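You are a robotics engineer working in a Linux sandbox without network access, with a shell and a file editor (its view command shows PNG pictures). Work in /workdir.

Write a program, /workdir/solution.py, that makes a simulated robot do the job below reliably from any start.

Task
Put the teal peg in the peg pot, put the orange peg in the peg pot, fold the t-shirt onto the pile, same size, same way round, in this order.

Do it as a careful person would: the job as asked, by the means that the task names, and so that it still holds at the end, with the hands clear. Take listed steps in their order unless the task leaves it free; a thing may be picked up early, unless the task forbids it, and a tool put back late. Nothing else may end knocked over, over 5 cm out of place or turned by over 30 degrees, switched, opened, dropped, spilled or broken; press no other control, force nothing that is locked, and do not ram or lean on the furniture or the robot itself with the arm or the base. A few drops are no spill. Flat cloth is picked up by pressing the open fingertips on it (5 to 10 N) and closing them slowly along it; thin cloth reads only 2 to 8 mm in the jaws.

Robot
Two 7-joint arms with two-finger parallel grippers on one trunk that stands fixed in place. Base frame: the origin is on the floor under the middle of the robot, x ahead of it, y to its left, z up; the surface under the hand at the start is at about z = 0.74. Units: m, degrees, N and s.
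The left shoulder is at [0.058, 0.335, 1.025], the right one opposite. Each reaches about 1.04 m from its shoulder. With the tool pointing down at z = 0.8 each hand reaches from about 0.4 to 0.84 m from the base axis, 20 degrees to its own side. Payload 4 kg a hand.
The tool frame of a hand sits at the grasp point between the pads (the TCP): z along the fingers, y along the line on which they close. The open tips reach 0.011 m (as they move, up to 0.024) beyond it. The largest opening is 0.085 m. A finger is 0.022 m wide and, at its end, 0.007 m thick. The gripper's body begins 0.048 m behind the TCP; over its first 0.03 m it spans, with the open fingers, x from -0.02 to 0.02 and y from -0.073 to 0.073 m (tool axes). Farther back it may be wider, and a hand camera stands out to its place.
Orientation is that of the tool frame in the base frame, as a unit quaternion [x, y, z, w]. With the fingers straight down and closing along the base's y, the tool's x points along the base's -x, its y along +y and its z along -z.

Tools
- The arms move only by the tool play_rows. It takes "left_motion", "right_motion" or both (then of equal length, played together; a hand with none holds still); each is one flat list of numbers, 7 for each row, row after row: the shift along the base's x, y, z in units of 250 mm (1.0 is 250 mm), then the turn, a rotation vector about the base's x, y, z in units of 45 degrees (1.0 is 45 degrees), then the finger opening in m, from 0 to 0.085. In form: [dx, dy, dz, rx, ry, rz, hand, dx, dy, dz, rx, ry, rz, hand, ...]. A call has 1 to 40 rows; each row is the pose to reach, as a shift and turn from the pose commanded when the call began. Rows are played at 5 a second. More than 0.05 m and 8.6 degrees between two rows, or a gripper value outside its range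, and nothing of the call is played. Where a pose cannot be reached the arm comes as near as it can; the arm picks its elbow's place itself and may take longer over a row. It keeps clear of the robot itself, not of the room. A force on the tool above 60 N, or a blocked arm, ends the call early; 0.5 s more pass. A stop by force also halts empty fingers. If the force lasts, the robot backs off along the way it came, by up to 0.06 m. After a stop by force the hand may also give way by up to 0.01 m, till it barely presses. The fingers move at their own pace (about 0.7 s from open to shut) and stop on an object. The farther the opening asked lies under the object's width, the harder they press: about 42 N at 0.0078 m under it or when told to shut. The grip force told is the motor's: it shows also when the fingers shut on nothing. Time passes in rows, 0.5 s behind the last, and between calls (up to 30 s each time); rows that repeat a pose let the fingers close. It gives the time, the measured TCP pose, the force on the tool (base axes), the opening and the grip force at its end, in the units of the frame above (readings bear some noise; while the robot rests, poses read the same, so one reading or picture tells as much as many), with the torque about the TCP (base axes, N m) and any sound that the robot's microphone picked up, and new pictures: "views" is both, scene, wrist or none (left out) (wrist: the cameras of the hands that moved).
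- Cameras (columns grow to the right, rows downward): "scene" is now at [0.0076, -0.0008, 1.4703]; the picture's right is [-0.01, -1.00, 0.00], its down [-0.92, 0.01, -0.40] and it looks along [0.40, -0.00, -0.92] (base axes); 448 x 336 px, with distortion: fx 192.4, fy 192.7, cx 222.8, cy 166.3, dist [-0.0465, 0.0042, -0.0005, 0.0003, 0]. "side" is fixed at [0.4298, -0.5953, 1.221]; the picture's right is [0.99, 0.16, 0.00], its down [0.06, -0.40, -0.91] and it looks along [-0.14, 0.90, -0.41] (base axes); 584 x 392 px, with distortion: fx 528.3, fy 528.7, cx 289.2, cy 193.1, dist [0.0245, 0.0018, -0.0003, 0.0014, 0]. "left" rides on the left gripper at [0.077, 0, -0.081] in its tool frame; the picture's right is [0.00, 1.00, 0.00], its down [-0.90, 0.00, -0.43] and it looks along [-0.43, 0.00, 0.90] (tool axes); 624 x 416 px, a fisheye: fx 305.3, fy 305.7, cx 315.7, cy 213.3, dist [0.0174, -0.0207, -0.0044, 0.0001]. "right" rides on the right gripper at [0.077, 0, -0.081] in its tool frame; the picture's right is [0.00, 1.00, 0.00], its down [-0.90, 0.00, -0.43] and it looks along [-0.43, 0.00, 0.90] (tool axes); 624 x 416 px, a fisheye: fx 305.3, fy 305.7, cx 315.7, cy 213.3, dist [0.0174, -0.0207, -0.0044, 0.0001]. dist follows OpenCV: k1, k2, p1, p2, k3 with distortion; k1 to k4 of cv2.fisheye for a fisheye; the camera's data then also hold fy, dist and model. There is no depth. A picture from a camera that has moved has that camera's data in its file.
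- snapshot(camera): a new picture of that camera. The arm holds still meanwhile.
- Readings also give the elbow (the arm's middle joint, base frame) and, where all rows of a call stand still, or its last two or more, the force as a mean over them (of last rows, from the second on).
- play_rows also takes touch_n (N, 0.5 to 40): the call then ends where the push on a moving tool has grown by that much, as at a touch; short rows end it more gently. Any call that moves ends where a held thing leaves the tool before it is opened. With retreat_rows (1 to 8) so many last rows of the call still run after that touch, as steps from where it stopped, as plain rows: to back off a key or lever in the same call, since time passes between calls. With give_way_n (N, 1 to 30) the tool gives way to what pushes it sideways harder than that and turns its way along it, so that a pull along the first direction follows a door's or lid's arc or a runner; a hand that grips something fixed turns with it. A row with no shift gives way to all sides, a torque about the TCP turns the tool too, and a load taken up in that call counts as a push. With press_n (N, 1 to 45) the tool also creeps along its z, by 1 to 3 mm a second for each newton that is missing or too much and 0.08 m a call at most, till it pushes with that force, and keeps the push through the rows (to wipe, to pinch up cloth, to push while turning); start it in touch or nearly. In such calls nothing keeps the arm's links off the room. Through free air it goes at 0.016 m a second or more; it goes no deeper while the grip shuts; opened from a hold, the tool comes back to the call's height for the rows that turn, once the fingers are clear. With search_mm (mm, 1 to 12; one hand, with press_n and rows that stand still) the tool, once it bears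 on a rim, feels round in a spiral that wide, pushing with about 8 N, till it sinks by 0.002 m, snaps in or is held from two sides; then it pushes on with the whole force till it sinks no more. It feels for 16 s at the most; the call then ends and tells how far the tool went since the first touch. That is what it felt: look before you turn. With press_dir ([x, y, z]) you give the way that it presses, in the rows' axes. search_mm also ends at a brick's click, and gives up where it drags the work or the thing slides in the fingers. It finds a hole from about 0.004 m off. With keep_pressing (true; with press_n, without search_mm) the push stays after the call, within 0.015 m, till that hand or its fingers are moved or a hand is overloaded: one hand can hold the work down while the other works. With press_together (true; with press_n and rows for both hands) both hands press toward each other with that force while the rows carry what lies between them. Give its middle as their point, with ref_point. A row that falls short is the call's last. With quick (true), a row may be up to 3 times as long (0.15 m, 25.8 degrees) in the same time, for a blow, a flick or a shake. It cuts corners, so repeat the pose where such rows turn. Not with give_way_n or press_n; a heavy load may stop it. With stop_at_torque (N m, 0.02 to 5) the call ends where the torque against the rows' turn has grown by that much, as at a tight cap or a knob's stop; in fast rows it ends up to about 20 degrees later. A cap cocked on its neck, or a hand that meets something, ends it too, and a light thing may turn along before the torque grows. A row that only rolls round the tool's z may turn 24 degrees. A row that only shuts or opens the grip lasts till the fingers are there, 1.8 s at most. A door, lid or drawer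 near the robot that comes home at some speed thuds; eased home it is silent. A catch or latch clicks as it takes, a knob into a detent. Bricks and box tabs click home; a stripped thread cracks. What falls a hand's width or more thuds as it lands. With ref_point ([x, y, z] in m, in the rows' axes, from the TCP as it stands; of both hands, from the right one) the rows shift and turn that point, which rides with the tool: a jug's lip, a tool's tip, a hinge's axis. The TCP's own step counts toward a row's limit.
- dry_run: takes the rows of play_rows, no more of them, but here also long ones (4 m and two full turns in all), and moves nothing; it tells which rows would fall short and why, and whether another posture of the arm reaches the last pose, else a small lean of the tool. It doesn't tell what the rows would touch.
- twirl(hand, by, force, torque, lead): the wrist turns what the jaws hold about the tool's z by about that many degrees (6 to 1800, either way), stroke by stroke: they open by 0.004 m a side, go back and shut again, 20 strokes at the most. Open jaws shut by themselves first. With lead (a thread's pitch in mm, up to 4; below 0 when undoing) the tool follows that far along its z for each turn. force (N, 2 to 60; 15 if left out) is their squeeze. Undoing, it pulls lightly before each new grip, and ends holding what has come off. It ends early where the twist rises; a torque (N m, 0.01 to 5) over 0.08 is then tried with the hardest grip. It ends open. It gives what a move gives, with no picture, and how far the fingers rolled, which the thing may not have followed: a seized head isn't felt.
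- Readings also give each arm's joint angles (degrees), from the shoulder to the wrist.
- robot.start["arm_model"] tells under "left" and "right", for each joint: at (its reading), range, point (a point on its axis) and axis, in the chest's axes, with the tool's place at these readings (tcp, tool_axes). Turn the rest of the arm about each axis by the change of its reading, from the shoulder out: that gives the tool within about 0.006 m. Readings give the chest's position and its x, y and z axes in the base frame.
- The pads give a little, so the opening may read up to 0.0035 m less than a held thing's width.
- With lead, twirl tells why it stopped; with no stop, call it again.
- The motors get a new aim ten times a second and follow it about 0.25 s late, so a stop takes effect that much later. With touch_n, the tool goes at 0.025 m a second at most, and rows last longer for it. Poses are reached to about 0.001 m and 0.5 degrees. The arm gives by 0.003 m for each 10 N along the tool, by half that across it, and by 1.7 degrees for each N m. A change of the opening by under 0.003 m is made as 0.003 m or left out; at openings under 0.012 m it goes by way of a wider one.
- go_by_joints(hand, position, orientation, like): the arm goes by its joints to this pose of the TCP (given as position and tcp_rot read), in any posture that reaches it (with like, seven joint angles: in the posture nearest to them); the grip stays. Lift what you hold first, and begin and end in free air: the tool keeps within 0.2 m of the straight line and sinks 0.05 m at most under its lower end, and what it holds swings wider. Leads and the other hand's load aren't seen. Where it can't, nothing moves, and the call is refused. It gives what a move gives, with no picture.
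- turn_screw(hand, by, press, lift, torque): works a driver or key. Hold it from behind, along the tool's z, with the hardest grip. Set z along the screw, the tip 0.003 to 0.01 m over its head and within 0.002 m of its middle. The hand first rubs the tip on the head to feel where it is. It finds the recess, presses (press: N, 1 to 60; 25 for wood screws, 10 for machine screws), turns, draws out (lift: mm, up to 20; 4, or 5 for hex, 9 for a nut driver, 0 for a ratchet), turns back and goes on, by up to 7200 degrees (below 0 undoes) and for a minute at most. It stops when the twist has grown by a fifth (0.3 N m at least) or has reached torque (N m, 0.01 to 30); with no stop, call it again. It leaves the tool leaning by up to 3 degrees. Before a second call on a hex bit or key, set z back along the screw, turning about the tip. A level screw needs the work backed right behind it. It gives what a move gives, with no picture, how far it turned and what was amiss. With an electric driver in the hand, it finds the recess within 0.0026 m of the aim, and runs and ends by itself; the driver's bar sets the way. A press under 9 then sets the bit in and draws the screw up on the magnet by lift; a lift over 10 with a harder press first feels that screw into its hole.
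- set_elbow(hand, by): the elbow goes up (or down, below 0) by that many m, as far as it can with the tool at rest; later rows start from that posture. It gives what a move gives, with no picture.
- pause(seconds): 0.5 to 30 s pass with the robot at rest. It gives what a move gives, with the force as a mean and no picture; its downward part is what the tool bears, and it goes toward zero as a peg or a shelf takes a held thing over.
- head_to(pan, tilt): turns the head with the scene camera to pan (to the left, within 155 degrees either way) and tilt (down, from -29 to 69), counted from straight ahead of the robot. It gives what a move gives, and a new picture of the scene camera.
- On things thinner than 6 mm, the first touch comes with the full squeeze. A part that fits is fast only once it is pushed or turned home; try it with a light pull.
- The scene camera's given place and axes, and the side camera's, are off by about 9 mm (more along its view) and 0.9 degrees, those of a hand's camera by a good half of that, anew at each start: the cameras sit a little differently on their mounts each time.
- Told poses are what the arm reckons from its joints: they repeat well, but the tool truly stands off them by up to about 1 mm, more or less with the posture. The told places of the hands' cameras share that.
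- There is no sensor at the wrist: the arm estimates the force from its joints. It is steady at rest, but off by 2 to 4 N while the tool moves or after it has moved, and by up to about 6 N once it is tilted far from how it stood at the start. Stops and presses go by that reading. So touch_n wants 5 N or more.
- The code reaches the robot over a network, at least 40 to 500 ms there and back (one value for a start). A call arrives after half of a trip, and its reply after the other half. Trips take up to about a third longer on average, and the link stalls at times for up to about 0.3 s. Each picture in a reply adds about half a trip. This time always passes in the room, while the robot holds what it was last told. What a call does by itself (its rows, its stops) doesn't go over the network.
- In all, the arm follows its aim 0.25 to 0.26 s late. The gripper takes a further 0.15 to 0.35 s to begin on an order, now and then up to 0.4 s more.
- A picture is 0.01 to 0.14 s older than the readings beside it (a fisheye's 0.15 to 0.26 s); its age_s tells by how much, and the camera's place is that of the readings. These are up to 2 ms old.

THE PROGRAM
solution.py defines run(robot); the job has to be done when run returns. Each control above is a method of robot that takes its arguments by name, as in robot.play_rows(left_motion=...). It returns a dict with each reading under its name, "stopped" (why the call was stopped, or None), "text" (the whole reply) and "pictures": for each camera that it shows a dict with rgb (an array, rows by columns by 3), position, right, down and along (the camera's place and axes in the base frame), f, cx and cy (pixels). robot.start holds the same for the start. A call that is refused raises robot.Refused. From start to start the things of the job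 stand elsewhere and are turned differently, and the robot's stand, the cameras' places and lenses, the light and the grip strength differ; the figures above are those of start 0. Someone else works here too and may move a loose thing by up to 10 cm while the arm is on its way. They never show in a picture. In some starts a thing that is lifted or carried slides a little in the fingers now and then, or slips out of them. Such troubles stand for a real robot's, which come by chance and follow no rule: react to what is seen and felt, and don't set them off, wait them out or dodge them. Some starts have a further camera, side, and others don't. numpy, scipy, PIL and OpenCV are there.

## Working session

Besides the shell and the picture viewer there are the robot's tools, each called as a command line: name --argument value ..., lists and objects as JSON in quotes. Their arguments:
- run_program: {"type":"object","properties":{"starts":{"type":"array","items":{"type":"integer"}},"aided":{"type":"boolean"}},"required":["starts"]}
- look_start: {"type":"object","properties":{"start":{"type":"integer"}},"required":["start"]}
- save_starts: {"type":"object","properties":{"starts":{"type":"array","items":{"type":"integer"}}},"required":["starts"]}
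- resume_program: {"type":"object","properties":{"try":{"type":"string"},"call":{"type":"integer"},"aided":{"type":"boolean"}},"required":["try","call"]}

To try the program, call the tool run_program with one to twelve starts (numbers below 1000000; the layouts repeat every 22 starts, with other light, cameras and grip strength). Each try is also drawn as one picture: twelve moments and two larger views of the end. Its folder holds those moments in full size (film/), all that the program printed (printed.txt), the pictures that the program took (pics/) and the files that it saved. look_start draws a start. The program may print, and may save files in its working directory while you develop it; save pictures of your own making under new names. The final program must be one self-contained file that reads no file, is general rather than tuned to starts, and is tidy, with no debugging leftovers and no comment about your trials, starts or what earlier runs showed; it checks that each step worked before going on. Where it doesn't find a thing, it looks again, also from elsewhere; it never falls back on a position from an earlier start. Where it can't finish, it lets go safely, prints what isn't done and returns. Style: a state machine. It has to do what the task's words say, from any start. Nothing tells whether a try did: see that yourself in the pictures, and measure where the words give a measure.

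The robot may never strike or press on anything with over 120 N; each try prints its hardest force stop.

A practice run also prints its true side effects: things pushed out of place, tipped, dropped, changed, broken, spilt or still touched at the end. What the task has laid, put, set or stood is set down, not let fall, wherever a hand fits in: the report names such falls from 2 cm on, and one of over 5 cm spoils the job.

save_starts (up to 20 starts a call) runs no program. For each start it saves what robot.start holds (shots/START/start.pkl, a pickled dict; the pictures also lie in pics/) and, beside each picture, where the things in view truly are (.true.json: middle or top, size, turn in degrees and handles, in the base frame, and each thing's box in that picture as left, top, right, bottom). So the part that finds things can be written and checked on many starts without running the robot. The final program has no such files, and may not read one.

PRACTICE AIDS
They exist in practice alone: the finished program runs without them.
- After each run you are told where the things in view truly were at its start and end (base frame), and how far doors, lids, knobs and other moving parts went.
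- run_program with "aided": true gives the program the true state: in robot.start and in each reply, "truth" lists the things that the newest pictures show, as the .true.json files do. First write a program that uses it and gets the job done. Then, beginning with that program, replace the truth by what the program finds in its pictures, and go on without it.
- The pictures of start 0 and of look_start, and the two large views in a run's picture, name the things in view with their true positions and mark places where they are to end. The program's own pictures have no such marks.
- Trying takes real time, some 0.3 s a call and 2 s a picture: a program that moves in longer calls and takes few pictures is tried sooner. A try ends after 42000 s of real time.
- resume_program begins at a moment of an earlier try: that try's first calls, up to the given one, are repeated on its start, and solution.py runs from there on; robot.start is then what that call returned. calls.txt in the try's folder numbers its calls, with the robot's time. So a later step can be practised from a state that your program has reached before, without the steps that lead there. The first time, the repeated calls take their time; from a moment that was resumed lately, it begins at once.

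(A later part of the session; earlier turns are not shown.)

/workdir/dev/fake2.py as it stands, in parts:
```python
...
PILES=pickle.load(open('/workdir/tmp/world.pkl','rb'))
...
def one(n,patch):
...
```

View /workdir/runs/034_start263/film.png

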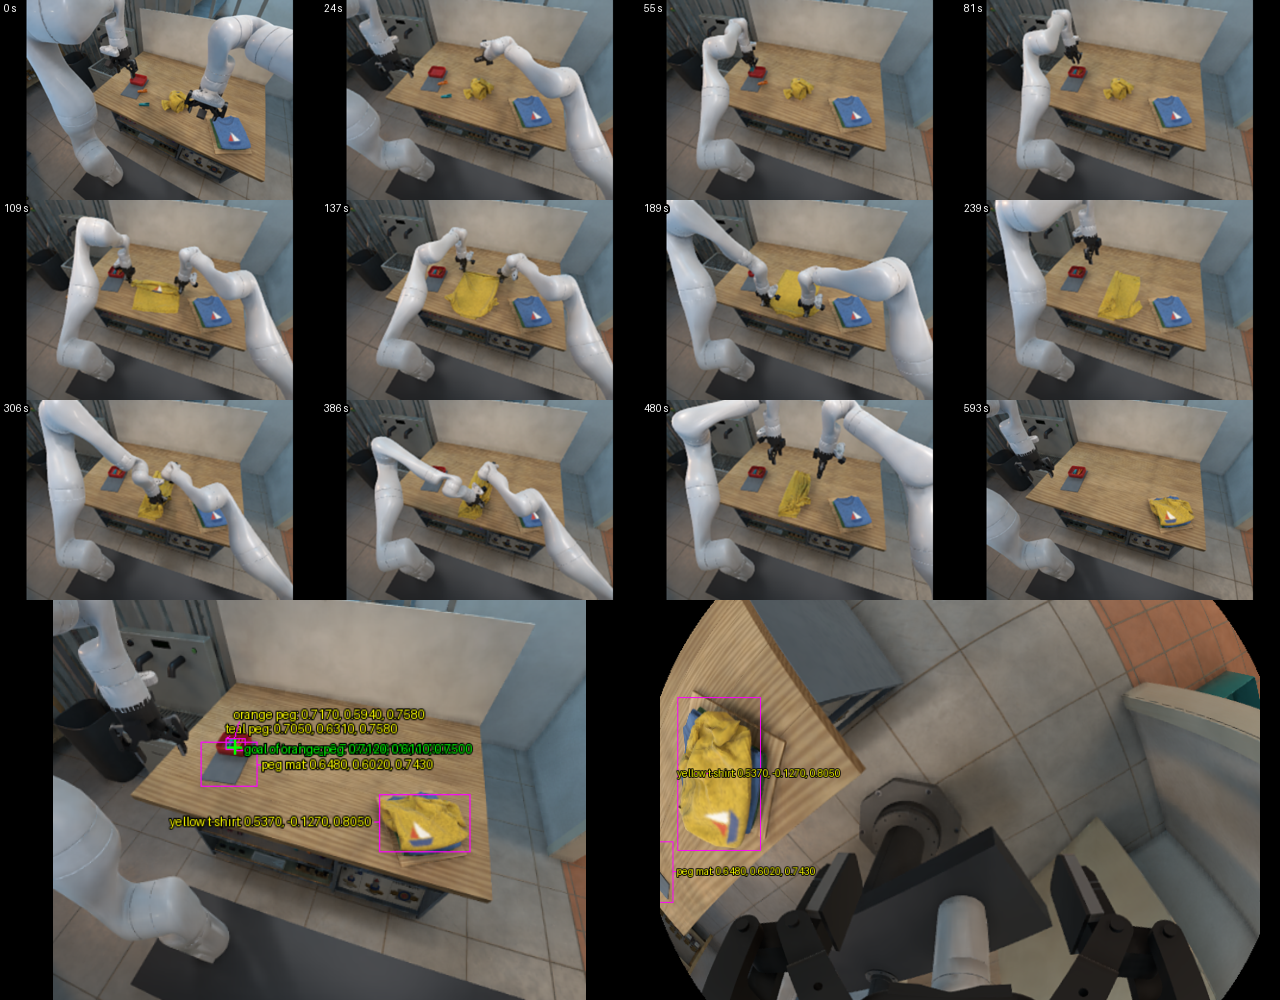

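```bash
cd /workdir && cat dev/lib.py dev/kin.py dev/fake2.py dev/buildx.sh dev/ed.py; cat runs/031_start234/printed.txt; ls runs | tr '\n' ' ' | tail -c 1500
```

```text
import sys,glob,pickle,json,time
sys.path.insert(0,'/workdir/dev')
for _f in sorted(glob.glob('/workdir/src/*.py')): exec(compile(open(_f).read(),_f,'exec'))
from vw import rd,om
from mont import mont
from base import heap_frame
np.set_printoptions(precision=3,suppress=True,linewidth=200)
class P_:
    def __init__(s,r,h): s.pos=np.array(r[h+'_position']); s.rot=Rot.from_quat(r[h+'_tcp_rot'])
def truth(r,name):
    for t in r.get('truth') or []:
        if name in t['name'] and 'centre' in t: return t

import functools,types
Photo.__init__.__defaults__=(np.array([0.14,-0.26]),)+Photo.__init__.__defaults__[1:]
def scene_of(start):
    rb=types.SimpleNamespace(start=start); return Scene(rb,Arms(rb))
@functools.lru_cache(None)
def woods(run): return scene_of(pickle.load(open(run+'/r000_start.pkl','rb'))).wood
import numpy as np
from scipy.spatial.transform import Rotation as Rot
def rod(a,t):
    K=np.array([[0,-a[2],a[1]],[a[2],0,-a[0]],[-a[1],a[0],0]]);return np.eye(3)+np.sin(t)*K+(1-np.cos(t))*K@K
class Kin:
    def __init__(s,start,hand):
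        m=start['arm_model'][hand];s.q0=np.radians(m['at']);s.P=np.array(m['point'])+start['chest position'];s.A=np.array(m['axis']);s.A/=np.linalg.norm(s.A,axis=1)[:,None]
        s.t=np.array(m['tcp'])+start['chest position'];s.R=Rot.from_matrix(np.array(m['tool_axes']).T).as_matrix();s.lim=np.radians(m['range'])
    def fk(s,q):
        R=np.eye(3);t=np.zeros(3);P=[];A=[]
        for i in range(7):
            P.append(R@s.P[i]+t);A.append(R@s.A[i])
            Ri=rod(s.A[i],q[i]-s.q0[i]);t=t+R@(s.P[i]-Ri@s.P[i]);R=R@Ri
        p=R@s.t+t;P=np.array(P);A=np.array(A)
        return p,R@s.R,np.vstack([np.cross(A,p-P).T,A.T]),P
    def step(s,q,p,R,W=None,null=None,iters=8):
        W=np.ones(7) if W is None else W
        for k in range(iters):
            c,Rc,J,_=s.fk(q);e=np.r_[p-c,Rot.from_matrix(R@Rc.T).as_rotvec()]
            if np.abs(e).max()<2e-4 and k>0: break
            w=W.copy()
            for _ in range(3):
                Jp=(w[:,None]*J.T)@np.linalg.inv(J@(w[:,None]*J.T)+1e-4*np.eye(6))
                dq=Jp@e
                if null is not None: dq=dq+(np.eye(7)-Jp@J)@null(q,k)
                bad=((q+dq<s.lim[:,0])|(q+dq>s.lim[:,1]))&(w>1e-5)
                if not bad.any():break
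                w[bad]=1e-6
            q=np.clip(q+dq*min(1,0.3/max(1e-9,np.abs(dq).max())),s.lim[:,0],s.lim[:,1])
        c,Rc,J,_=s.fk(q)
        return q,np.linalg.norm(p-c),np.degrees(Rot.from_matrix(R@Rc.T).magnitude())
# offline stand-in: kinematics + flat rendering + scripted cloth
import sys,pickle,json,os,copy,io,contextlib,traceback
sys.path.insert(0,'/workdir/dev')
import numpy as np,cv2
from scipy.spatial.transform import Rotation as Rot
from kin import Kin
from base import heap_frame
H=('left','right')
def u(a): return np.array([np.cos(np.radians(a)),np.sin(np.radians(a))])
def place(o,a,P): P=np.asarray(P,float); return np.asarray(o)[:2]+P[:,:1]*u(a)+P[:,1:]*u(a+90)
def rect(o,a,l,w): return place(o,a,[(l/2,w/2),(-l/2,w/2),(-l/2,-w/2),(l/2,-w/2)])
def sym(h): return h+[(a,-l) for a,l in h[::-1]]
HEAP=[(0.008,0.117),(-0.04,0.115),(-0.09,0.095),(-0.09,0.07),(-0.11,0.02),(-0.09,-0.04),(-0.05,-0.08),(0,-0.105),(0.033,-0.111),(0.1,-0.04),(0.11,0.02),(0.09,0.05),(0.015,0.06)]
LAY1=sym([(-0.2,0.155),(0,0.155),(-0.005,0.215),(0.02,0.21),(0.075,0.135),(0.11,0.045)])
FLAT=sym([(0,0.045),(0.012,0.06),(0.042,0.135),(0.13,0.226),(0.195,0.17),(0.185,0.155),(0.435,0.155)])
def segd(a,b,c,d):
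    t=np.linspace(0,1,9)[:,None];P=a+(b-a)*t;v=d-c;s=np.clip((P-c)@v/max(v@v,1e-12),0,1)[:,None]
    return np.linalg.norm(P-c-s*v,axis=1).min()
PILES=pickle.load(open('/workdir/tmp/world.pkl','rb'))
class Fake:
    class Refused(Exception): pass
    def __init__(s,n):
        s.start=pickle.load(open(f'/workdir/shots/{n}/start.pkl','rb')); s.W=copy.deepcopy(PILES[n%22])
        s.K={h:Kin(s.start,h) for h in H}; s.q={h:s.K[h].q0.copy() for h in H}
        s.cmd={h:(np.array(s.start[h+'_position']),Rot.from_quat(s.start[h+'_tcp_rot'])) for h in H}
        s.g={h:0.085 for h in H}; s.held={h:None for h in H}; s.t=0; s.stage=0; s.awake=0; s.calls=0; s.npics=0
        s.cloth=place(*s.W['heap'],HEAP); s.cz=0.744; s.rays={}; s.tag=''; s.stat={}; s.info={}; s.head=s.start['head pan, tilt']
    def worst(s,k,v):
        d=s.stat.setdefault(s.tag,{}); 
        if v<d.get(k,9e9): d[k]=v; s.info[s.tag,k]=f"(c{s.calls} "+' '.join(f'{np.round(s.cmd[h][0],2)}' if k!='lim' else f'{np.degrees(s.q[h]).round().astype(int)}' for h in H)+')'
    def caps(s,h):
        p,R,_,P=s.K[h].fk(s.q[h]); z=R[:,2]; w=s.g[h]/2+0.025
        return [(P[1],P[3],.046),(P[3],P[5],.046),(P[5],p-.12*z,.046),(p-.12*z,p-.07*z,.038),(p-.05*z+R[:,1]*(w-.01),p-.05*z-R[:,1]*(w-.01),.02),(p-.04*z,p+.012*z,.012),(p+R@[.077,0,-.09],p+R@[.04,0,-.1],.02)]
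    def check(s):
        C={h:s.caps(h) for h in H}
        s.worst('arms',min(segd(a,b,c,d)-r-r2 for a,b,r in C['left'] for c,d,r2 in C['right']))
        for h in H:
            s.worst('lim',np.degrees(np.minimum(s.q[h]-s.K[h].lim[:,0],s.K[h].lim[:,1]-s.q[h])[[0,1,2,4,5,6]].min()))
            s.worst('-j3',-abs(np.degrees(s.q[h][2])))
            for i,(a,b,r) in enumerate(C[h][2:]):
                P=np.linspace(a,b,5)
                if i!=3: s.worst('table',P[:,2].min()-r-0.74)
                for k,(l,w,top) in (('pot',(.12,.1,.786)),('pile',(.26,.21,.791))):
                    if i==3 and (k=='pot' and 'peg' in s.tag or k=='pile' and s.tag.startswith('st')): continue
                    o,an=s.W[k]; L=np.abs((P[:,:2]-o)@np.array([u(an),u(an+90)]).T)-[l/2,w/2]
                    v=np.linalg.norm(np.maximum(np.c_[L,P[:,2]-top],0),axis=1).min()-r; s.worst(k,v)
                    if v<.003 and os.environ.get('W'): sys.stderr.write(f'{s.tag} {h} cap{i} {k} {v:.3f} tcp {s.cmd[h][0].round(3)} z {s.cmd[h][1].apply([0,0,1]).round(2)} x {s.cmd[h][1].apply([1,0,0]).round(2)}\n')
    def tips(s,h): return s.cmd[h][0]+s.cmd[h][1].apply([0,0,.024])
    def reply(s,cams,text=''):
        r={'stopped':None,'text':text,'time_s':round(s.t,1),'pictures':{}}; s.calls+=1
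        for h in H:
            r[h+'_position']=s.cmd[h][0].tolist(); r[h+'_tcp_rot']=s.cmd[h][1].as_quat().tolist(); r[h+'_wrist_force']=[0,0,0];r[h+'_grasp_force']=0
            r[h+'_gripper_width']=s.g[h] if s.g[h]>0 or not s.held[h] else (0.007 if s.held[h][0]=='cloth' else 0.0187); r[h+'_joint angles']=np.degrees(s.q[h]).round(1).tolist()
        if os.environ.get('V'): sys.stderr.write(f"{s.tag[:14]:14s} "+' | '.join(f"{np.round(s.cmd[h][0],2)} {np.degrees(s.q[h]).round().astype(int)}" for h in H)+'\n')
        for c in cams: r['pictures'][c]=s.render(c); s.npics+=1
        return r
    def render(s,c):
        p=dict(s.start['pictures'][c])
        if c=='scene':
            A=Rot.from_euler('ZY',[s.head[0],s.head[1]],degrees=True).as_matrix(); p['right'],p['down'],p['along']=-A[:,1],-A[:,2],A[:,0]
        else:
            pos,R=s.cmd[c]; p['position']=pos+R.apply([.077,0,-.081]); p['right'],p['down'],p['along']=R.apply([[0,1,0],[-.9028,0,-.4301],[-.4301,0,.9028]])
        hh,ww=p['rgb'].shape[:2]
        if c not in s.rays:
            Km=np.array([[p['f'],0,p['cx']],[0,p['fy'],p['cy']],[0,0,1.]]);px=np.dstack(np.meshgrid(np.arange(ww),np.arange(hh))).reshape(-1,1,2).astype(float)
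            f=(cv2.fisheye.undistortPoints if p['model']=='fisheye' else cv2.undistortPoints)(px,Km,np.array(p['dist'],float))[:,0]; s.rays[c]=np.c_[np.clip(f,-10,10),np.ones(len(f))].astype(np.float32)
        d=s.rays[c]@np.array([p['right'],p['down'],p['along']],np.float32); d=d[:,:2]/np.minimum(d[:,2:],-0.05)
        im=np.full((hh,ww,3),115,np.uint8)
        def paint(poly,z,col):
            lo=poly.min(0)-.01;res=max(0.0007,np.ptp(poly,axis=0).max()/700);M=np.zeros(tuple((np.ptp(poly,axis=0)[::-1]/res+.02/res).astype(int)+2),np.uint8);cv2.fillPoly(M,[np.round((poly-lo)/res).astype(np.int32)],1)
            g=((np.array(p['position'][:2])-lo+d*(z-p['position'][2]))/res).astype(np.float32).reshape(hh,ww,2)
            im[cv2.remap(M,g[...,0],g[...,1],cv2.INTER_NEAREST)>0]=col
        W=s.W
        paint(rect(*W['table'],.8,1.2),.74,(184,160,123)); paint(rect(*W['mat'],.14,.24),.746,(110,125,140))
        paint(rect(*W['pile'],.218,.178),.782,(70,110,190)); paint(rect(W['pile'][0]-.07*u(W['pile'][1]),0,.03,.03),.791,(200,50,60))
        paint(rect(*W['pot'],.12,.1),.786,(170,25,35))
        for k,col in (('teal',(30,150,160)),('orange',(235,120,50))):
            if not any(v and v[0]==k for v in s.held.values()): paint(rect(*W[k],.076,.02),.753,col)
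        paint(s.cloth,s.cz,(215,190,55)); p['rgb']=im; return p
    def released(s,T):
        s.stage+=1
        if len(T)==2: m=(T['left']+T['right'])[:2]/2; d=T['left']-T['right']; a=np.degrees(np.arctan2(d[1],d[0]))-90
        t=s.tag
        if t=='spread_by_cuffs': s.cloth=place(m,a,LAY1); return
        if t in('turn_over','smooth_out','free_shoulders'): s.o=m-u(a)*(0.41 if t!='smooth_out' else 0.065); s.a=a; s.loc=np.array(FLAT)
        if t=='fold_left_side': s.loc[:,1]=np.minimum(s.loc[:,1],.095)
        if t=='fold_right_side': s.loc[:,1]=np.maximum(s.loc[:,1],-.095)
        if t.startswith('fold_across'):
            if (m-s.o)@u(s.a)>.229: s.loc[:,0]=np.where(s.loc[:,0]>.229,.229,.458-s.loc[:,0])
            else: s.loc[:,0]=np.minimum(s.loc[:,0],.229)
        if t.startswith('st'):
            c,a=s.W['pile']; off=eval(__import__('os').environ.get('OFF','(0,0)')) if t=='stack' else (0,0)
            s.cloth=rect(c+u(a)*off[0]+u(a+90)*off[1],a,.222,.185); s.cz=.797
        else: s.cloth=place(s.o,s.a,s.loc)
    def play_rows(s,views=None,**k):
        M={h:np.array(k[h+'_motion']).reshape(-1,7) for h in H if h+'_motion' in k}; n=len(list(M.values())[0]); assert 1<=n<=40 and all(len(m)==n for m in M.values())
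        O=dict(s.cmd); text=''; stop=None
        for i in range(n):
            rel={}
            for h,m in M.items():
                p=O[h][0]+m[i,:3]*.25; R=Rot.from_rotvec(m[i,3:6]*45,degrees=True)*O[h][1]
                d=np.linalg.norm(p-s.cmd[h][0]);a=np.degrees((R*s.cmd[h][1].inv()).magnitude()); assert d<=.05 and a<=8.6,(d,a)
                s.q[h],e,er=s.K[h].step(s.q[h],p,R.as_matrix()); s.cmd[h]=(p,R)
                s.worst('-err',-e)
                if m[i,6]==0 and s.g[h]>0:
                    t=s.tips(h)
                    for c in ('teal','orange'):
                        if np.linalg.norm(t[:2]-s.W[c][0])<.03: s.held[h]=(c,R.inv().apply(np.r_[s.W[c][0],.753]-p),R.inv().apply(np.r_[u(s.W[c][1]),0]))
                    if not s.held[h] and t[2]<.8 and cv2.pointPolygonTest(s.cloth.astype(np.float32),tuple(t[:2]),True)>-.013: s.held[h]=('cloth',)
                    s.t+=.7
                if m[i,6]>0 and s.held[h]:
                    if s.held[h][0]=='cloth': rel[h]=s.tips(h)
                    else: v=R.apply(s.held[h][2]); s.W[s.held[h][0]]=((p+R.apply(s.held[h][1]))[:2],np.degrees(np.arctan2(v[1],v[0])))
                    s.held[h]=None
                s.g[h]=m[i,6]
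            if rel: s.released(rel); s.awake+=1.5
            s.check(); s.t+=.2
            if any(v and v[0]=='cloth' for v in s.held.values()): s.awake+=.2
        s.t+=.75
        if any(v and v[0]=='cloth' for v in s.held.values()): s.awake+=1.1
        return s.reply({'wrist':list(M),'both':list(M)+['scene'],'scene':['scene'],None:[]}[views],text)
    def go_by_joints(s,hand,position,orientation,like):
        R=Rot.from_quat(orientation); s.q[hand]=s.K[hand].step(np.radians(like),np.array(position),R.as_matrix(),iters=30)[0]; s.cmd[hand]=(np.array(position),R); s.t+=4; s.worst('unwind',1)
        return s.reply([])
    def head_to(s,pan,tilt): s.head=(pan,tilt); s.t+=1.5; return s.reply(['scene'])
    def pause(s,seconds): s.t+=seconds; return s.reply([])
def one(n,patch):
    G={'__name__':'sol'}; import glob,types
    m=types.ModuleType('sol'); sys.modules['sol']=m; G=m.__dict__
    for f in sorted(glob.glob('/workdir/src/*.py')): exec(compile(open(f).read(),f,'exec'),G)
    G['Photo'].wood_tint=lambda *a:np.array([.137,-.256])
    G['mount_offset']=lambda *a:(np.zeros(3),0.5)
    G['log']=lambda *a:print(*a[:4]) if 'SHORT' in a[0] else None; G['TAG']=['']
    if patch: G.update(patch)
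    if G.get('FORCE'):
        so=G['Job'].smooth_out; G['Job'].smooth_out=lambda j:(lambda r:j.free_shoulders if not j.visits[j.free_shoulders] else r)(so(j))
    R=Fake(n); J=G['Job']; fl=G['Transfer'].flight
    cr=G['Transfer'].creep; G['Transfer'].creep=lambda t:(print('creep',round(cr(t)*1e3,1),end=' '),cr(t))[1]
    G['Transfer'].flight=lambda t:(print('short',round(t.shortfall,3),'skew',t.skew),fl(t))[1]
    for name in [k for k,v in vars(J).items() if callable(v) and v.__code__.co_argcount==1 and k not in('run','__init__','not_done','first_ready')]:
        def w(f,name=name):
            def g(self): R.tag=name; return f(self)
            g.__name__=name; return g
        setattr(J,name,w(getattr(J,name)))
    o=io.StringIO()
    with contextlib.redirect_stdout(o):
        try: G['run'](R)
        except Exception: print(' '.join(traceback.format_exc().split()[-30:]))
    LIM={'arms':.02,'lim':6,'-j3':-110,'table':.004,'pot':.006,'pile':.006,'-err':-.003,'unwind':2}
    bad=[f"{t}:{k}={v:.3g}{R.info[t,k] if k!='unwind' else ''}" for t,d in R.stat.items() for k,v in d.items() if v<LIM[k] and k!='unwind' and not(t=='survey' and k in('unwind','-j3'))]
    return f"{n} stage {R.stage} t {R.t:.0f} awake {R.awake:.0f} calls {R.calls} pics {R.npics} {' '.join(bad)} | {o.getvalue().strip()[-600:]}"
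if __name__=='__main__':
    from multiprocessing import Pool
    patch=eval(sys.argv[2]) if len(sys.argv)>2 else {}
    with Pool(2) as p:
        for l in p.starmap(one,[(n,patch) for n in eval(sys.argv[1])]): print(l)
cd /workdir; cat src/*.py dev/foot.py dev/var.py dev/resfoot.py dev/x.py > solution.py
def edit(f,*pairs):
    f='/workdir/'+f; s=open(f).read()
    for a,b in pairs:
        assert s.count(a)==1,(f,a,s.count(a))
        s=s.replace(a,b)
    open(f,'w').write(s)
Giving up: the right hand can't reach [0.82 0.34 0.74]
Not done: the t-shirt isn't folded neatly on the pile
t313 019_start317 019_start318 019_start319 019_start320 019_start326 019_start328 019_start329 020_start210 021_start210 022_start330 022_start333 022_start337 022_start339 022_start340 022_start342 022_start343 022_start345 022_start347 022_start348 022_start350 022_start351 023_start352 023_start354 023_start355 023_start358 023_start359 023_start362 023_start363 023_start364 023_start367 023_start368 023_start372 023_start373 024_start212 024_start213 024_start214 024_start215 024_start216 024_start217 024_start218 024_start219 024_start220 024_start221 024_start222 024_start223 025_start224 025_start225 025_start226 025_start227 025_start228 025_start229 025_start230 025_start231 025_start232 025_start233 027_start228 028_start383 028_start384 028_start386 028_start389 028_start391 028_start395 028_start405 028_start406 028_start408 028_start411 028_start413 028_start417 029_start440 029_start442 029_start443 029_start447 029_start449 029_start450 029_start452 029_start453 029_start455 029_start457 029_start460 029_start461 031_start234 031_start235 031_start236 031_start237 031_start238 031_start239 031_start240 031_start241 031_start242 031_start243 031_start244 031_start245 032_start237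 033_start246 033_start247 033_start248 033_start249 033_start250 033_start251 033_start252 033_start253 033_start254 033_start255 034_start257 034_start258 034_start259 034_start260 034_start261 034_start262 034_start263 034_start264 034_start265 034_start266 034_start275 034_start276 
```

View /workdir/runs/031_start234/film.png

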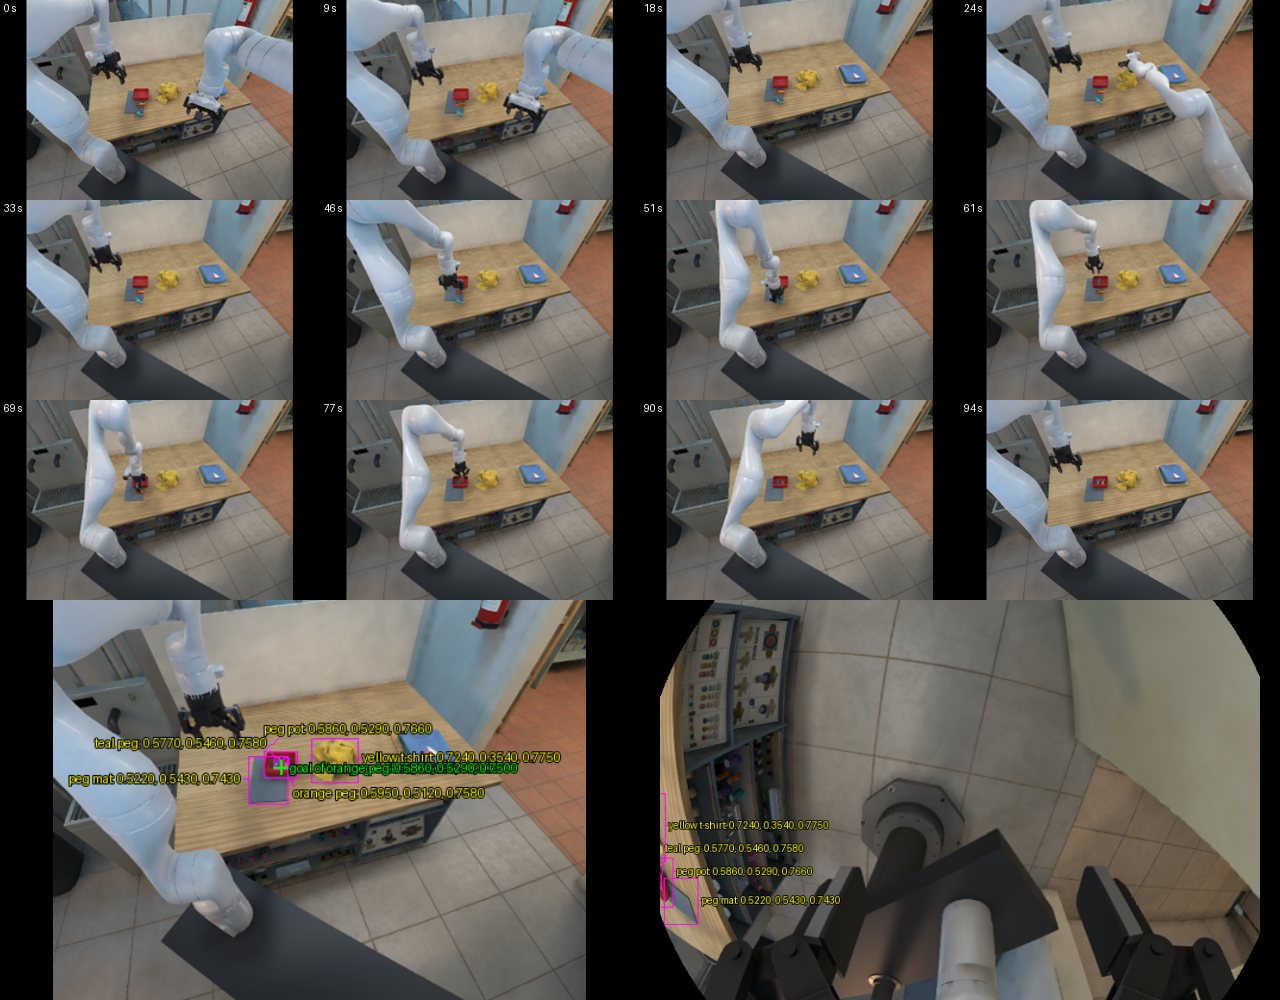

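```bash
cd /workdir && cat > dev/clr.py <<'E'
import sys; sys.path.insert(0,'/workdir/dev')
import fake2,numpy as np
from multiprocessing import Pool
def f(n):
    keep=[]
    F=fake2.Fake; i=F.__init__
    def init(s,n): i(s,n); keep.append(s)
    F.__init__=init
    out=fake2.one(n,{}); F.__init__=i; R=keep[0]
    s=f'{n:2d} '
    for t in ('fold_left_side','fold_right_side'):
        d=R.stat.get(t)
        if d: s+=f"{t[5:9]} arms {d['arms']:.3f} lim {d['lim']:.0f} err {-d['-err']:.4f} {R.info[t,'arms']} | "
    if hasattr(R,'o'): s+=f'lane {R.o.round(2)} {R.a:.0f}'
    return s
if __name__=='__main__':
    print(fake2.PILES[14]); print(fake2.PILES[21])
    with Pool(2) as p:
        for l in p.map(f,eval(sys.argv[1])): print(l)
E
time python dev/clr.py "range(22)"; cat dev/foot.py dev/resfoot.py dev/var.py; cat dev/x.py
```

```text
{'table': (array([0.80394555, 0.44702113]), 46.06665820600868), 'pile': (array([0.94645559, 0.13635098]), 66.06665820600868), 'heap': (array([0.724, 0.354]), np.float64(60.92105080199731)), 'teal': (array([0.43 , 0.447]), 78.0), 'orange': (array([0.506, 0.477]), 118.0), 'pot': (array([0.586, 0.529]), 120.0), 'mat': (array([0.522, 0.543]), -58.0)}
{'table': (array([0.773439  , 0.28890833]), 0), 'pile': (array([ 0.57926268, -0.1410738 ]), 30.04741859436035), 'heap': (array([0.648, 0.234]), np.float64(20.627651489592694)), 'teal': (array([0.519, 0.437]), -60.0), 'orange': (array([0.624, 0.519]), -47.0), 'pot': (array([0.78, 0.67]), -83), 'mat': (array([0.72, 0.68]), -83)}
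 0 left arms 0.103 lim 37 err 0.0002 (c63 [0.71 0.04 0.79] [0.43 0.02 0.83]) | righ arms 0.100 lim 34 err 0.0002 (c75 [ 0.43 -0.13  0.84] [ 0.71 -0.15  0.79]) | lane [ 0.31 -0.06] -0
 1 left arms 0.104 lim 35 err 0.0002 (c63 [0.71 0.01 0.79] [0.43 0.   0.84]) | righ arms 0.101 lim 34 err 0.0002 (c75 [ 0.43 -0.16  0.84] [ 0.71 -0.17  0.79]) | lane [ 0.31 -0.08] -0
 2 left arms 0.105 lim 35 err 0.0002 (c63 [0.71 0.   0.79] [ 0.43 -0.01  0.83]) | righ arms 0.102 lim 35 err 0.0002 (c75 [ 0.43 -0.17  0.84] [ 0.71 -0.18  0.79]) | lane [ 0.31 -0.09] -0
 3 left arms 0.095 lim 23 err 0.0002 (c63 [ 0.7  -0.12  0.79] [ 0.42 -0.14  0.83]) | righ arms 0.036 lim 23 err 0.0002 (c76 [ 0.44 -0.36  0.84] [ 0.71 -0.32  0.79]) | lane [ 0.3  -0.23] 3
 4 left arms 0.106 lim 32 err 0.0002 (c63 [ 0.72 -0.03  0.79] [ 0.44 -0.04  0.83]) | righ arms 0.101 lim 32 err 0.0002 (c75 [ 0.44 -0.2   0.84] [ 0.72 -0.21  0.79]) | lane [ 0.31 -0.12] -0
 5 left arms 0.104 lim 37 err 0.0002 (c62 [0.71 0.05 0.79] [0.43 0.04 0.83]) | righ arms 0.100 lim 32 err 0.0002 (c74 [ 0.43 -0.12  0.84] [ 0.71 -0.13  0.79]) | lane [ 0.31 -0.04] 0
 6 left arms 0.106 lim 37 err 0.0002 (c64 [0.69 0.09 0.79] [0.41 0.02 0.83]) | righ arms 0.100 lim 37 err 0.0002 (c76 [ 0.45 -0.14  0.84] [ 0.72 -0.09  0.79]) | lane [ 0.31 -0.09] 12
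 7 left arms 0.105 lim 31 err 0.0002 (c63 [ 0.71 -0.05  0.79] [ 0.43 -0.06  0.83]) | righ arms 0.101 lim 31 err 0.0002 (c75 [ 0.43 -0.22  0.84] [ 0.71 -0.23  0.79]) | lane [ 0.31 -0.14] -0
 8 left arms 0.105 lim 34 err 0.0002 (c63 [0.72 0.01 0.79] [ 0.44 -0.    0.83]) | righ arms 0.102 lim 34 err 0.0003 (c75 [ 0.43 -0.16  0.84] [ 0.71 -0.17  0.79]) | lane [ 0.31 -0.08] -0
 9 left arms 0.082 lim 22 err 0.0002 (c63 [ 0.78 -0.08  0.79] [ 0.5  -0.09  0.83]) | righ arms 0.095 lim 22 err 0.0002 (c75 [ 0.5  -0.34  0.81] [ 0.78 -0.3   0.78]) | lane [ 0.38 -0.17] -0
10 left arms 0.102 lim 26 err 0.0002 (c63 [ 0.77 -0.02  0.79] [ 0.49 -0.03  0.83]) | righ arms 0.103 lim 26 err 0.0002 (c75 [ 0.49 -0.19  0.84] [ 0.77 -0.2   0.79]) | lane [ 0.37 -0.11] -0
11 left arms 0.105 lim 28 err 0.0002 (c63 [ 0.71 -0.08  0.79] [ 0.43 -0.09  0.83]) | righ arms 0.059 lim 28 err 0.0002 (c76 [ 0.43 -0.34  0.81] [ 0.71 -0.3   0.78]) | lane [ 0.3  -0.17] -0
12 left arms 0.065 lim 26 err 0.0002 (c62 [ 0.83 -0.01  0.79] [ 0.56 -0.02  0.83]) | righ arms 0.088 lim 27 err 0.0002 (c74 [ 0.56 -0.17  0.84] [ 0.84 -0.19  0.79]) | lane [ 0.43 -0.1 ] -0
13 left arms 0.106 lim 26 err 0.0002 (c62 [ 0.75 -0.04  0.79] [ 0.47 -0.02  0.83]) | righ arms 0.101 lim 28 err 0.0002 (c74 [ 0.45 -0.17  0.84] [ 0.73 -0.22  0.79]) | lane [ 0.34 -0.09] -6
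14 
15 left arms 0.096 lim 22 err 0.0002 (c63 [ 0.74 -0.08  0.79] [ 0.46 -0.1   0.83]) | righ arms 0.083 lim 22 err 0.0002 (c75 [ 0.48 -0.35  0.81] [ 0.75 -0.29  0.78]) | lane [ 0.35 -0.19] 3
16 left arms 0.101 lim 26 err 0.0002 (c62 [ 0.74 -0.06  0.79] [ 0.46 -0.06  0.83]) | righ arms 0.101 lim 27 err 0.0002 (c74 [ 0.45 -0.21  0.84] [ 0.73 -0.24  0.79]) | lane [ 0.33 -0.13] -3
17 left arms 0.092 lim 26 err 0.0001 (c63 [ 0.78 -0.05  0.79] [ 0.5  -0.07  0.83]) | righ arms 0.097 lim 25 err 0.0002 (c75 [ 0.51 -0.32  0.81] [ 0.78 -0.27  0.78]) | lane [ 0.38 -0.15] 1
18 left arms 0.106 lim 28 err 0.0002 (c63 [ 0.72 -0.07  0.79] [ 0.44 -0.08  0.83]) | righ arms 0.091 lim 28 err 0.0001 (c75 [ 0.43 -0.33  0.81] [ 0.71 -0.28  0.78]) | lane [ 0.31 -0.16] -0
19 left arms 0.106 lim 34 err 0.0002 (c63 [ 0.71 -0.    0.79] [ 0.43 -0.01  0.83]) | righ arms 0.101 lim 34 err 0.0002 (c75 [ 0.43 -0.17  0.84] [ 0.71 -0.18  0.79]) | lane [ 0.31 -0.09] -0
20 left arms 0.096 lim 22 err 0.0002 (c62 [ 0.79 -0.    0.79] [ 0.51 -0.01  0.83]) | righ arms 0.099 lim 23 err 0.0002 (c74 [ 0.51 -0.17  0.84] [ 0.79 -0.18  0.79]) | lane [ 0.39 -0.09] -0
21 left arms 0.058 lim 29 err 0.0002 (c61 [0.8  0.36 0.78] [0.52 0.38 0.83]) | righ arms 0.022 lim 30 err 0.0002 (c74 [0.52 0.15 0.84] [0.79 0.15 0.79]) | lane [0.39 0.24] 0


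# ---- development harness
import time, os, re, sys, pickle, traceback
T0 = time.time()
N = int(re.search(r"start(\d+)", os.getcwd()).group(1))
LOG = open('log.txt', 'w')
TAG = ['init']; CNT = [0]
def log(*a):
    print(*a, file=LOG, flush=True)
class Spy:
    def __init__(s, robot):
        s.r = robot; s.start = robot.start; s.Refused = robot.Refused
    def __getattr__(s, name):
        f = getattr(s.r, name)
        def g(**k):
            CNT[0] += 1
            try: r = f(**k)
            except s.Refused as e:
                log(CNT[0], TAG[0], name, 'REFUSED', e); raise
            n = max([len(k[m]) // 7 for m in ('left_motion', 'right_motion') if m in k], default=0)
            who = sys._getframe(1); chain = []
            while who and len(chain) < 6:
                chain.append(who.f_code.co_name); who = who.f_back
            chain = [c for c in chain if c not in ('play', 'move', 'g', 'run', '<lambda>', 'w')][:2]
            if 'left_position' in r:
                log(f"{CNT[0]} [+{time.time()-T0:.0f}] {TAG[0]} {'<'.join(chain)} {name} n{n} t{r['time_s']} {r['stopped'] or ''}",
                    *[f"| {h[0]} {np.round(r[h+'_position'],3).tolist()} F{r[h+'_wrist_force']} w{r[h+'_gripper_width']} j{np.round(r[h+'_joint angles']).astype(int).tolist()}" for h in HANDS if name != 'play_rows' or h + '_motion' in k])
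            for l in r['text'].split('\n'):
                if not re.match(r'(time_s|left_|right_|left joints|right joints|chest|head pan)', l): log('     !', l[:300])
            if r.get('pictures'):
                for t in r.get('truth') or []:
                    if 'yellow' in t['name'] and 'own_corners' in t: log('      TRUE own', t['own_corners'], 'neck', t['neck'], 'open', t['lies_open'], 'top', t['top_z'], 'corners', t['corners']); break
                pickle.dump(r, open(f'r{CNT[0]:03d}_{TAG[0]}.pkl', 'wb'))
            return r
        return g
def _wrap_state(name):
    f = getattr(Job, name)
    def w(self):
        TAG[0] = name; log('==', name); return f(self)
    w.__name__ = name; setattr(Job, name, w)
for _n, _v in list(vars(Job).items()):
    if callable(_v) and hasattr(_v, '__code__') and _v.__code__.co_argcount == 1 and _n not in ('run', 'not_done', 'first_ready'): _wrap_state(_n)
_smooth = Job.smooth_out
def smooth_out(self):
    r = _smooth(self)
    return self.free_shoulders if FORCE and not self.visits[self.free_shoulders] else r
Job.smooth_out = smooth_out
_recover = Job.recover
def recover(self, state):
    log('== RECOVER', traceback.format_exc().split('\n')[-6:-2]); return _recover(self, state)
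Job.recover = recover
_carry = Handling.carry
def carry(self, *a, **k):
    _carry(self, *a, **k)
    if TAG[0].startswith('fold'): log('    AFTER carry'); self.arms.robot.snapshot(camera='side' if 'side' in self.arms.robot.start['pictures'] else 'scene')
Handling.carry = carry
_pinch = Handling.pinch
def pinch(self, grips, *a, **k):
    c = CNT[0] + 1; ok = _pinch(self, grips, *a, **k)
    log('    PINCH', dict(tag=TAG[0], call=c, hands={h: (p.tips.round(4).tolist(), round(float(p.yaw), 1), float(p.grip), float(self.arms.width(h))) for h, p in ((h, g.pose) for h, g in ok.items())}))
    if TAG[0] == 'fold_across': log('    AFTER pinch'); self.arms.robot.snapshot(camera='side' if 'side' in self.arms.robot.start['pictures'] else 'scene')
    return ok
Handling.pinch = pinch
_flight = Transfer.flight
def flight(self):
    log('    SHORT', round(float(self.shortfall), 3), self.skew, self.behind); return _flight(self)
Transfer.flight = flight
_creep = Transfer.creep
def creep(self):
    v = _creep(self); log('    CREEP', round(float(v), 4)); return v
Transfer.creep = creep
_calibrate = Scene.calibrate
def calibrate(self, hand):
    _calibrate(self, hand); log('    CAL', hand, np.round(self.offset[hand], 4).tolist(), round(float(self.clarity[hand]), 2))
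Scene.calibrate = calibrate
_shift = Stacking.shift
def shift(self, outline, by):
    log('    SHIFT', np.round(by, 4).tolist()); return _shift(self, outline, by)
Stacking.shift = shift
_finish = Job.finish
def finish(self):
    log('    STACKED', self.stacked)
    while NUDGES:
        TAG[0] = 'nudge'; pile = self.scene.pile
        outline = find_shirt(self.scene.photos, pile.centre, PILE_TOP + 0.012)
        self.stacking.shift(outline, pile.frame.point(*NUDGES.pop(0)) - pile.centre); self.scene.on_pile()
    return _finish(self)
Job.finish = finish
def _spy_result(cls, name):
    f = getattr(cls, name)
    def w(self, *a, **k):
        v = f(self, *a, **k)
        d = lambda fr: dict(origin=np.round(fr.origin, 4).tolist(), angle=round(float(fr.angle), 1))
        if isinstance(v, Frame): log('   ', name, d(v))
        elif isinstance(v, Box): log('   ', name, a[0], d(v.frame), round(v.length, 3), round(v.width, 3))
        elif isinstance(v, Spread): log('   ', name, d(v.frame), 'len', round(v.length, 3), 'area', round(v.outline.area, 4))
        pickle.dump({h: self.offset[h] for h in HANDS}, open('offsets.pkl', 'wb'))
        return v
    setattr(cls, name, w)
for _n in ('lane', 'search', 'spread'): _spy_result(Scene, _n)
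def resume(robot, batch, call, state):
    d = f'/workdir/runs/{batch}_start{N}'
    first = pickle.load(open(d + '/r000_start.pkl', 'rb')); pickle.dump(first, open('r000_start.pkl', 'wb'))
    spy = Spy(robot); spy.start = {**first, **robot.start, 'pictures': first['pictures']}; CNT[0] = call
    job = Job(spy); scene = job.scene; spy.start = first; scene.wood = Job(spy).scene.wood; job.arms.reading = robot.start
    scene.offset = pickle.load(open(d + '/offsets.pkl', 'rb')); scene.clarity = both(lambda h: 1.0)
    scene.table = find_table(Photo(first['pictures']['scene'], scene.wood['scene']))
    keep = {}
    for l in open(d + '/log.txt'):
        m = re.match(r'(\d+) \[', l)
        if m and int(m.group(1)) > call: break
        m = re.match(r' +(search \w+|spread) (\{.*\}) (?:len )?(\S+) (?:area )?(\S+)', l)
        if m: keep[m.group(1)] = l; f = eval(m.group(2)); keep[m.group(1), 0] = Box(Frame(np.array(f['origin']), f['angle']), float(m.group(3)), float(m.group(4)))
    for k, l in keep.items():
        if isinstance(k, str): log(l.rstrip())
    scene.pile, scene.pot = keep['search pile', 0], keep['search pot', 0]; scene.mat = scene.pot
    scene.roughly.update(pile=scene.pile.centre, pot=scene.pot.centre)
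    b = keep['spread', 0]
    pickle.dump(robot.start, open(f'r{call:03d}_resumed.pkl', 'wb')); pickle.dump(scene.offset, open('offsets.pkl', 'wb'))
    if all(h in robot.start['pictures'] for h in HANDS):
        job.shirt = Spread(find_shirt([scene.photo(h) for h in HANDS], b.frame.point(b.length / 2, 0), CLOTH), b.frame)
        job.shirt = job.shirt.centred(*((0.52, 0.92) if 'side' in state or 'smooth' in state else (0.15, 0.8))) if state != 'fold_right_side' else job.shirt
    job.survey = getattr(job, state)
    try: job.run()
    except Stuck as reason: print('Stuck:', reason)
_run = run
def run(robot):
    globals().update(VAR.get(N, {})); log(VAR.get(N, {}))
    try:
        if N in RESUME: return resume(robot, *RESUME[N])
        pickle.dump(robot.start, open('r000_start.pkl', 'wb'))
        _run(Spy(robot))
    except Exception:
        log(traceback.format_exc()); print(traceback.format_exc()[-300:])

def resumed(robot):
    P = pickle.load(open(f'/workdir/tmp/prep_{N}.pkl', 'rb'))
    spy = Spy(robot); spy.start = {**robot.start, 'arm_model': P['arm_model']}
    job = Job.__new__(Job); job.arms = Arms(spy); s = job.scene = Scene.__new__(Scene)
    s.robot, s.arms, s.wood, s.offset, s.clarity = spy, job.arms, P['wood'], P['off'], both(lambda h: 1.0)
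    box = lambda t: Box(Frame(t[0], t[1]), t[2], t[3])
    s.pile, s.pot = box(P['pile']), box(P['pot']); s.mat = s.pot; s.table = Box(Frame(np.zeros(2), 0), 9, 9)
    s.roughly = dict(pile=s.pile.centre, pot=s.pot.centre); s.photos = [s.photo(h) for h in HANDS if h in robot.start['pictures']]
    job.handling = Handling(job.arms, s); job.folding, job.stacking = Folding(job.handling), Stacking(job.handling)
    job.visits, job.potted, job.stacked = Counter(), {}, False
    return job
MM = lambda v: np.round(np.array(v) * 1000).astype(int).tolist()
def tell(job, tag, r=None):
    r = r or job.arms.robot.snapshot(camera='scene'); L = lambda p: MM(job.scene.pile.frame.local(np.array(p)[..., :2])); out = [tag, 'w', *[MM(job.arms.width(h)) for h in HANDS]]
    for t in r.get('truth') or []:
        if 'own_corners' in t and 'yellow' in t['name']: out += ['mid', L(t['centre']), 'hem', L(t['own_corners'][:2]), 'neck', L(t['neck']), 'top', MM(t['top_z'] - PILE_TOP)]
        if 'blue' in t['name']: out += ['blue', L(t['centre']), t['yaw']]
    print(*out)
def measure(job, tag):
    o = job.scene.on_pile(); p = job.scene.pile; L = p.frame.local(o.points); lo, hi = L.min(0), L.max(0); h = np.array([p.length, p.width]) / 2
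    print(tag, 'size', MM(hi - lo), 'back/collar', MM([-lo[0] - h[0], hi[0] - h[0]]), 'right/left', MM([-lo[1] - h[1], hi[1] - h[1]])); tell(job, '   ', job.arms.reading)
    return o
def run(robot):
    try: experiment(resumed(robot))
    except Exception:
        log(traceback.format_exc()); print(traceback.format_exc()[-600:])
SNAP = False
RESUME = {}
NUDGES = []
FORCE = False
VAR = {}

def experiment(job):
    st, ha, arms, pile = job.stacking, job.handling, job.arms, job.scene.pile
    outline = find_shirt(job.scene.photos, pile.centre, PILE_TOP + 0.012); tell(job, 'start')
    off = pile.frame.local(outline.box(pile.frame.angle).centre); shift = -off[1] * pile.frame.left; print('shift', MM(-off))
    edge = Spread(outline, Frame(outline.centre, heading(shift) - 90)).edge(1, outline.centre); hand = 'right'
    ha.pinch({hand: ha.around_edge(hand, edge, PILE_TOP)}, wanted=ALL_LAYERS); tell(job, 'pinched')
    held, way = arms.pose[hand], unit(heading(shift)); d = np.linalg.norm(shift)
    def go(x, z):
        ha.carry({hand: arms.reaching(hand, at(held.tips[:2] + way * x, PILE_TOP + z), held.yaw, 0.0, -way * CARRY_LEAN)}, step=0.02); tell(job, f'at {MM([x, z])}')
    go(0.005, 0.035); go(d, 0.035); go(d + 0.02, 0.03); go(d + 0.004, 0.01)
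    ha.release({hand: at(way * EDGE_SWEEP, 0)}); measure(job, 'end')
real	1m27.415s
user	2m46.632s
sys	0m2.333s
```

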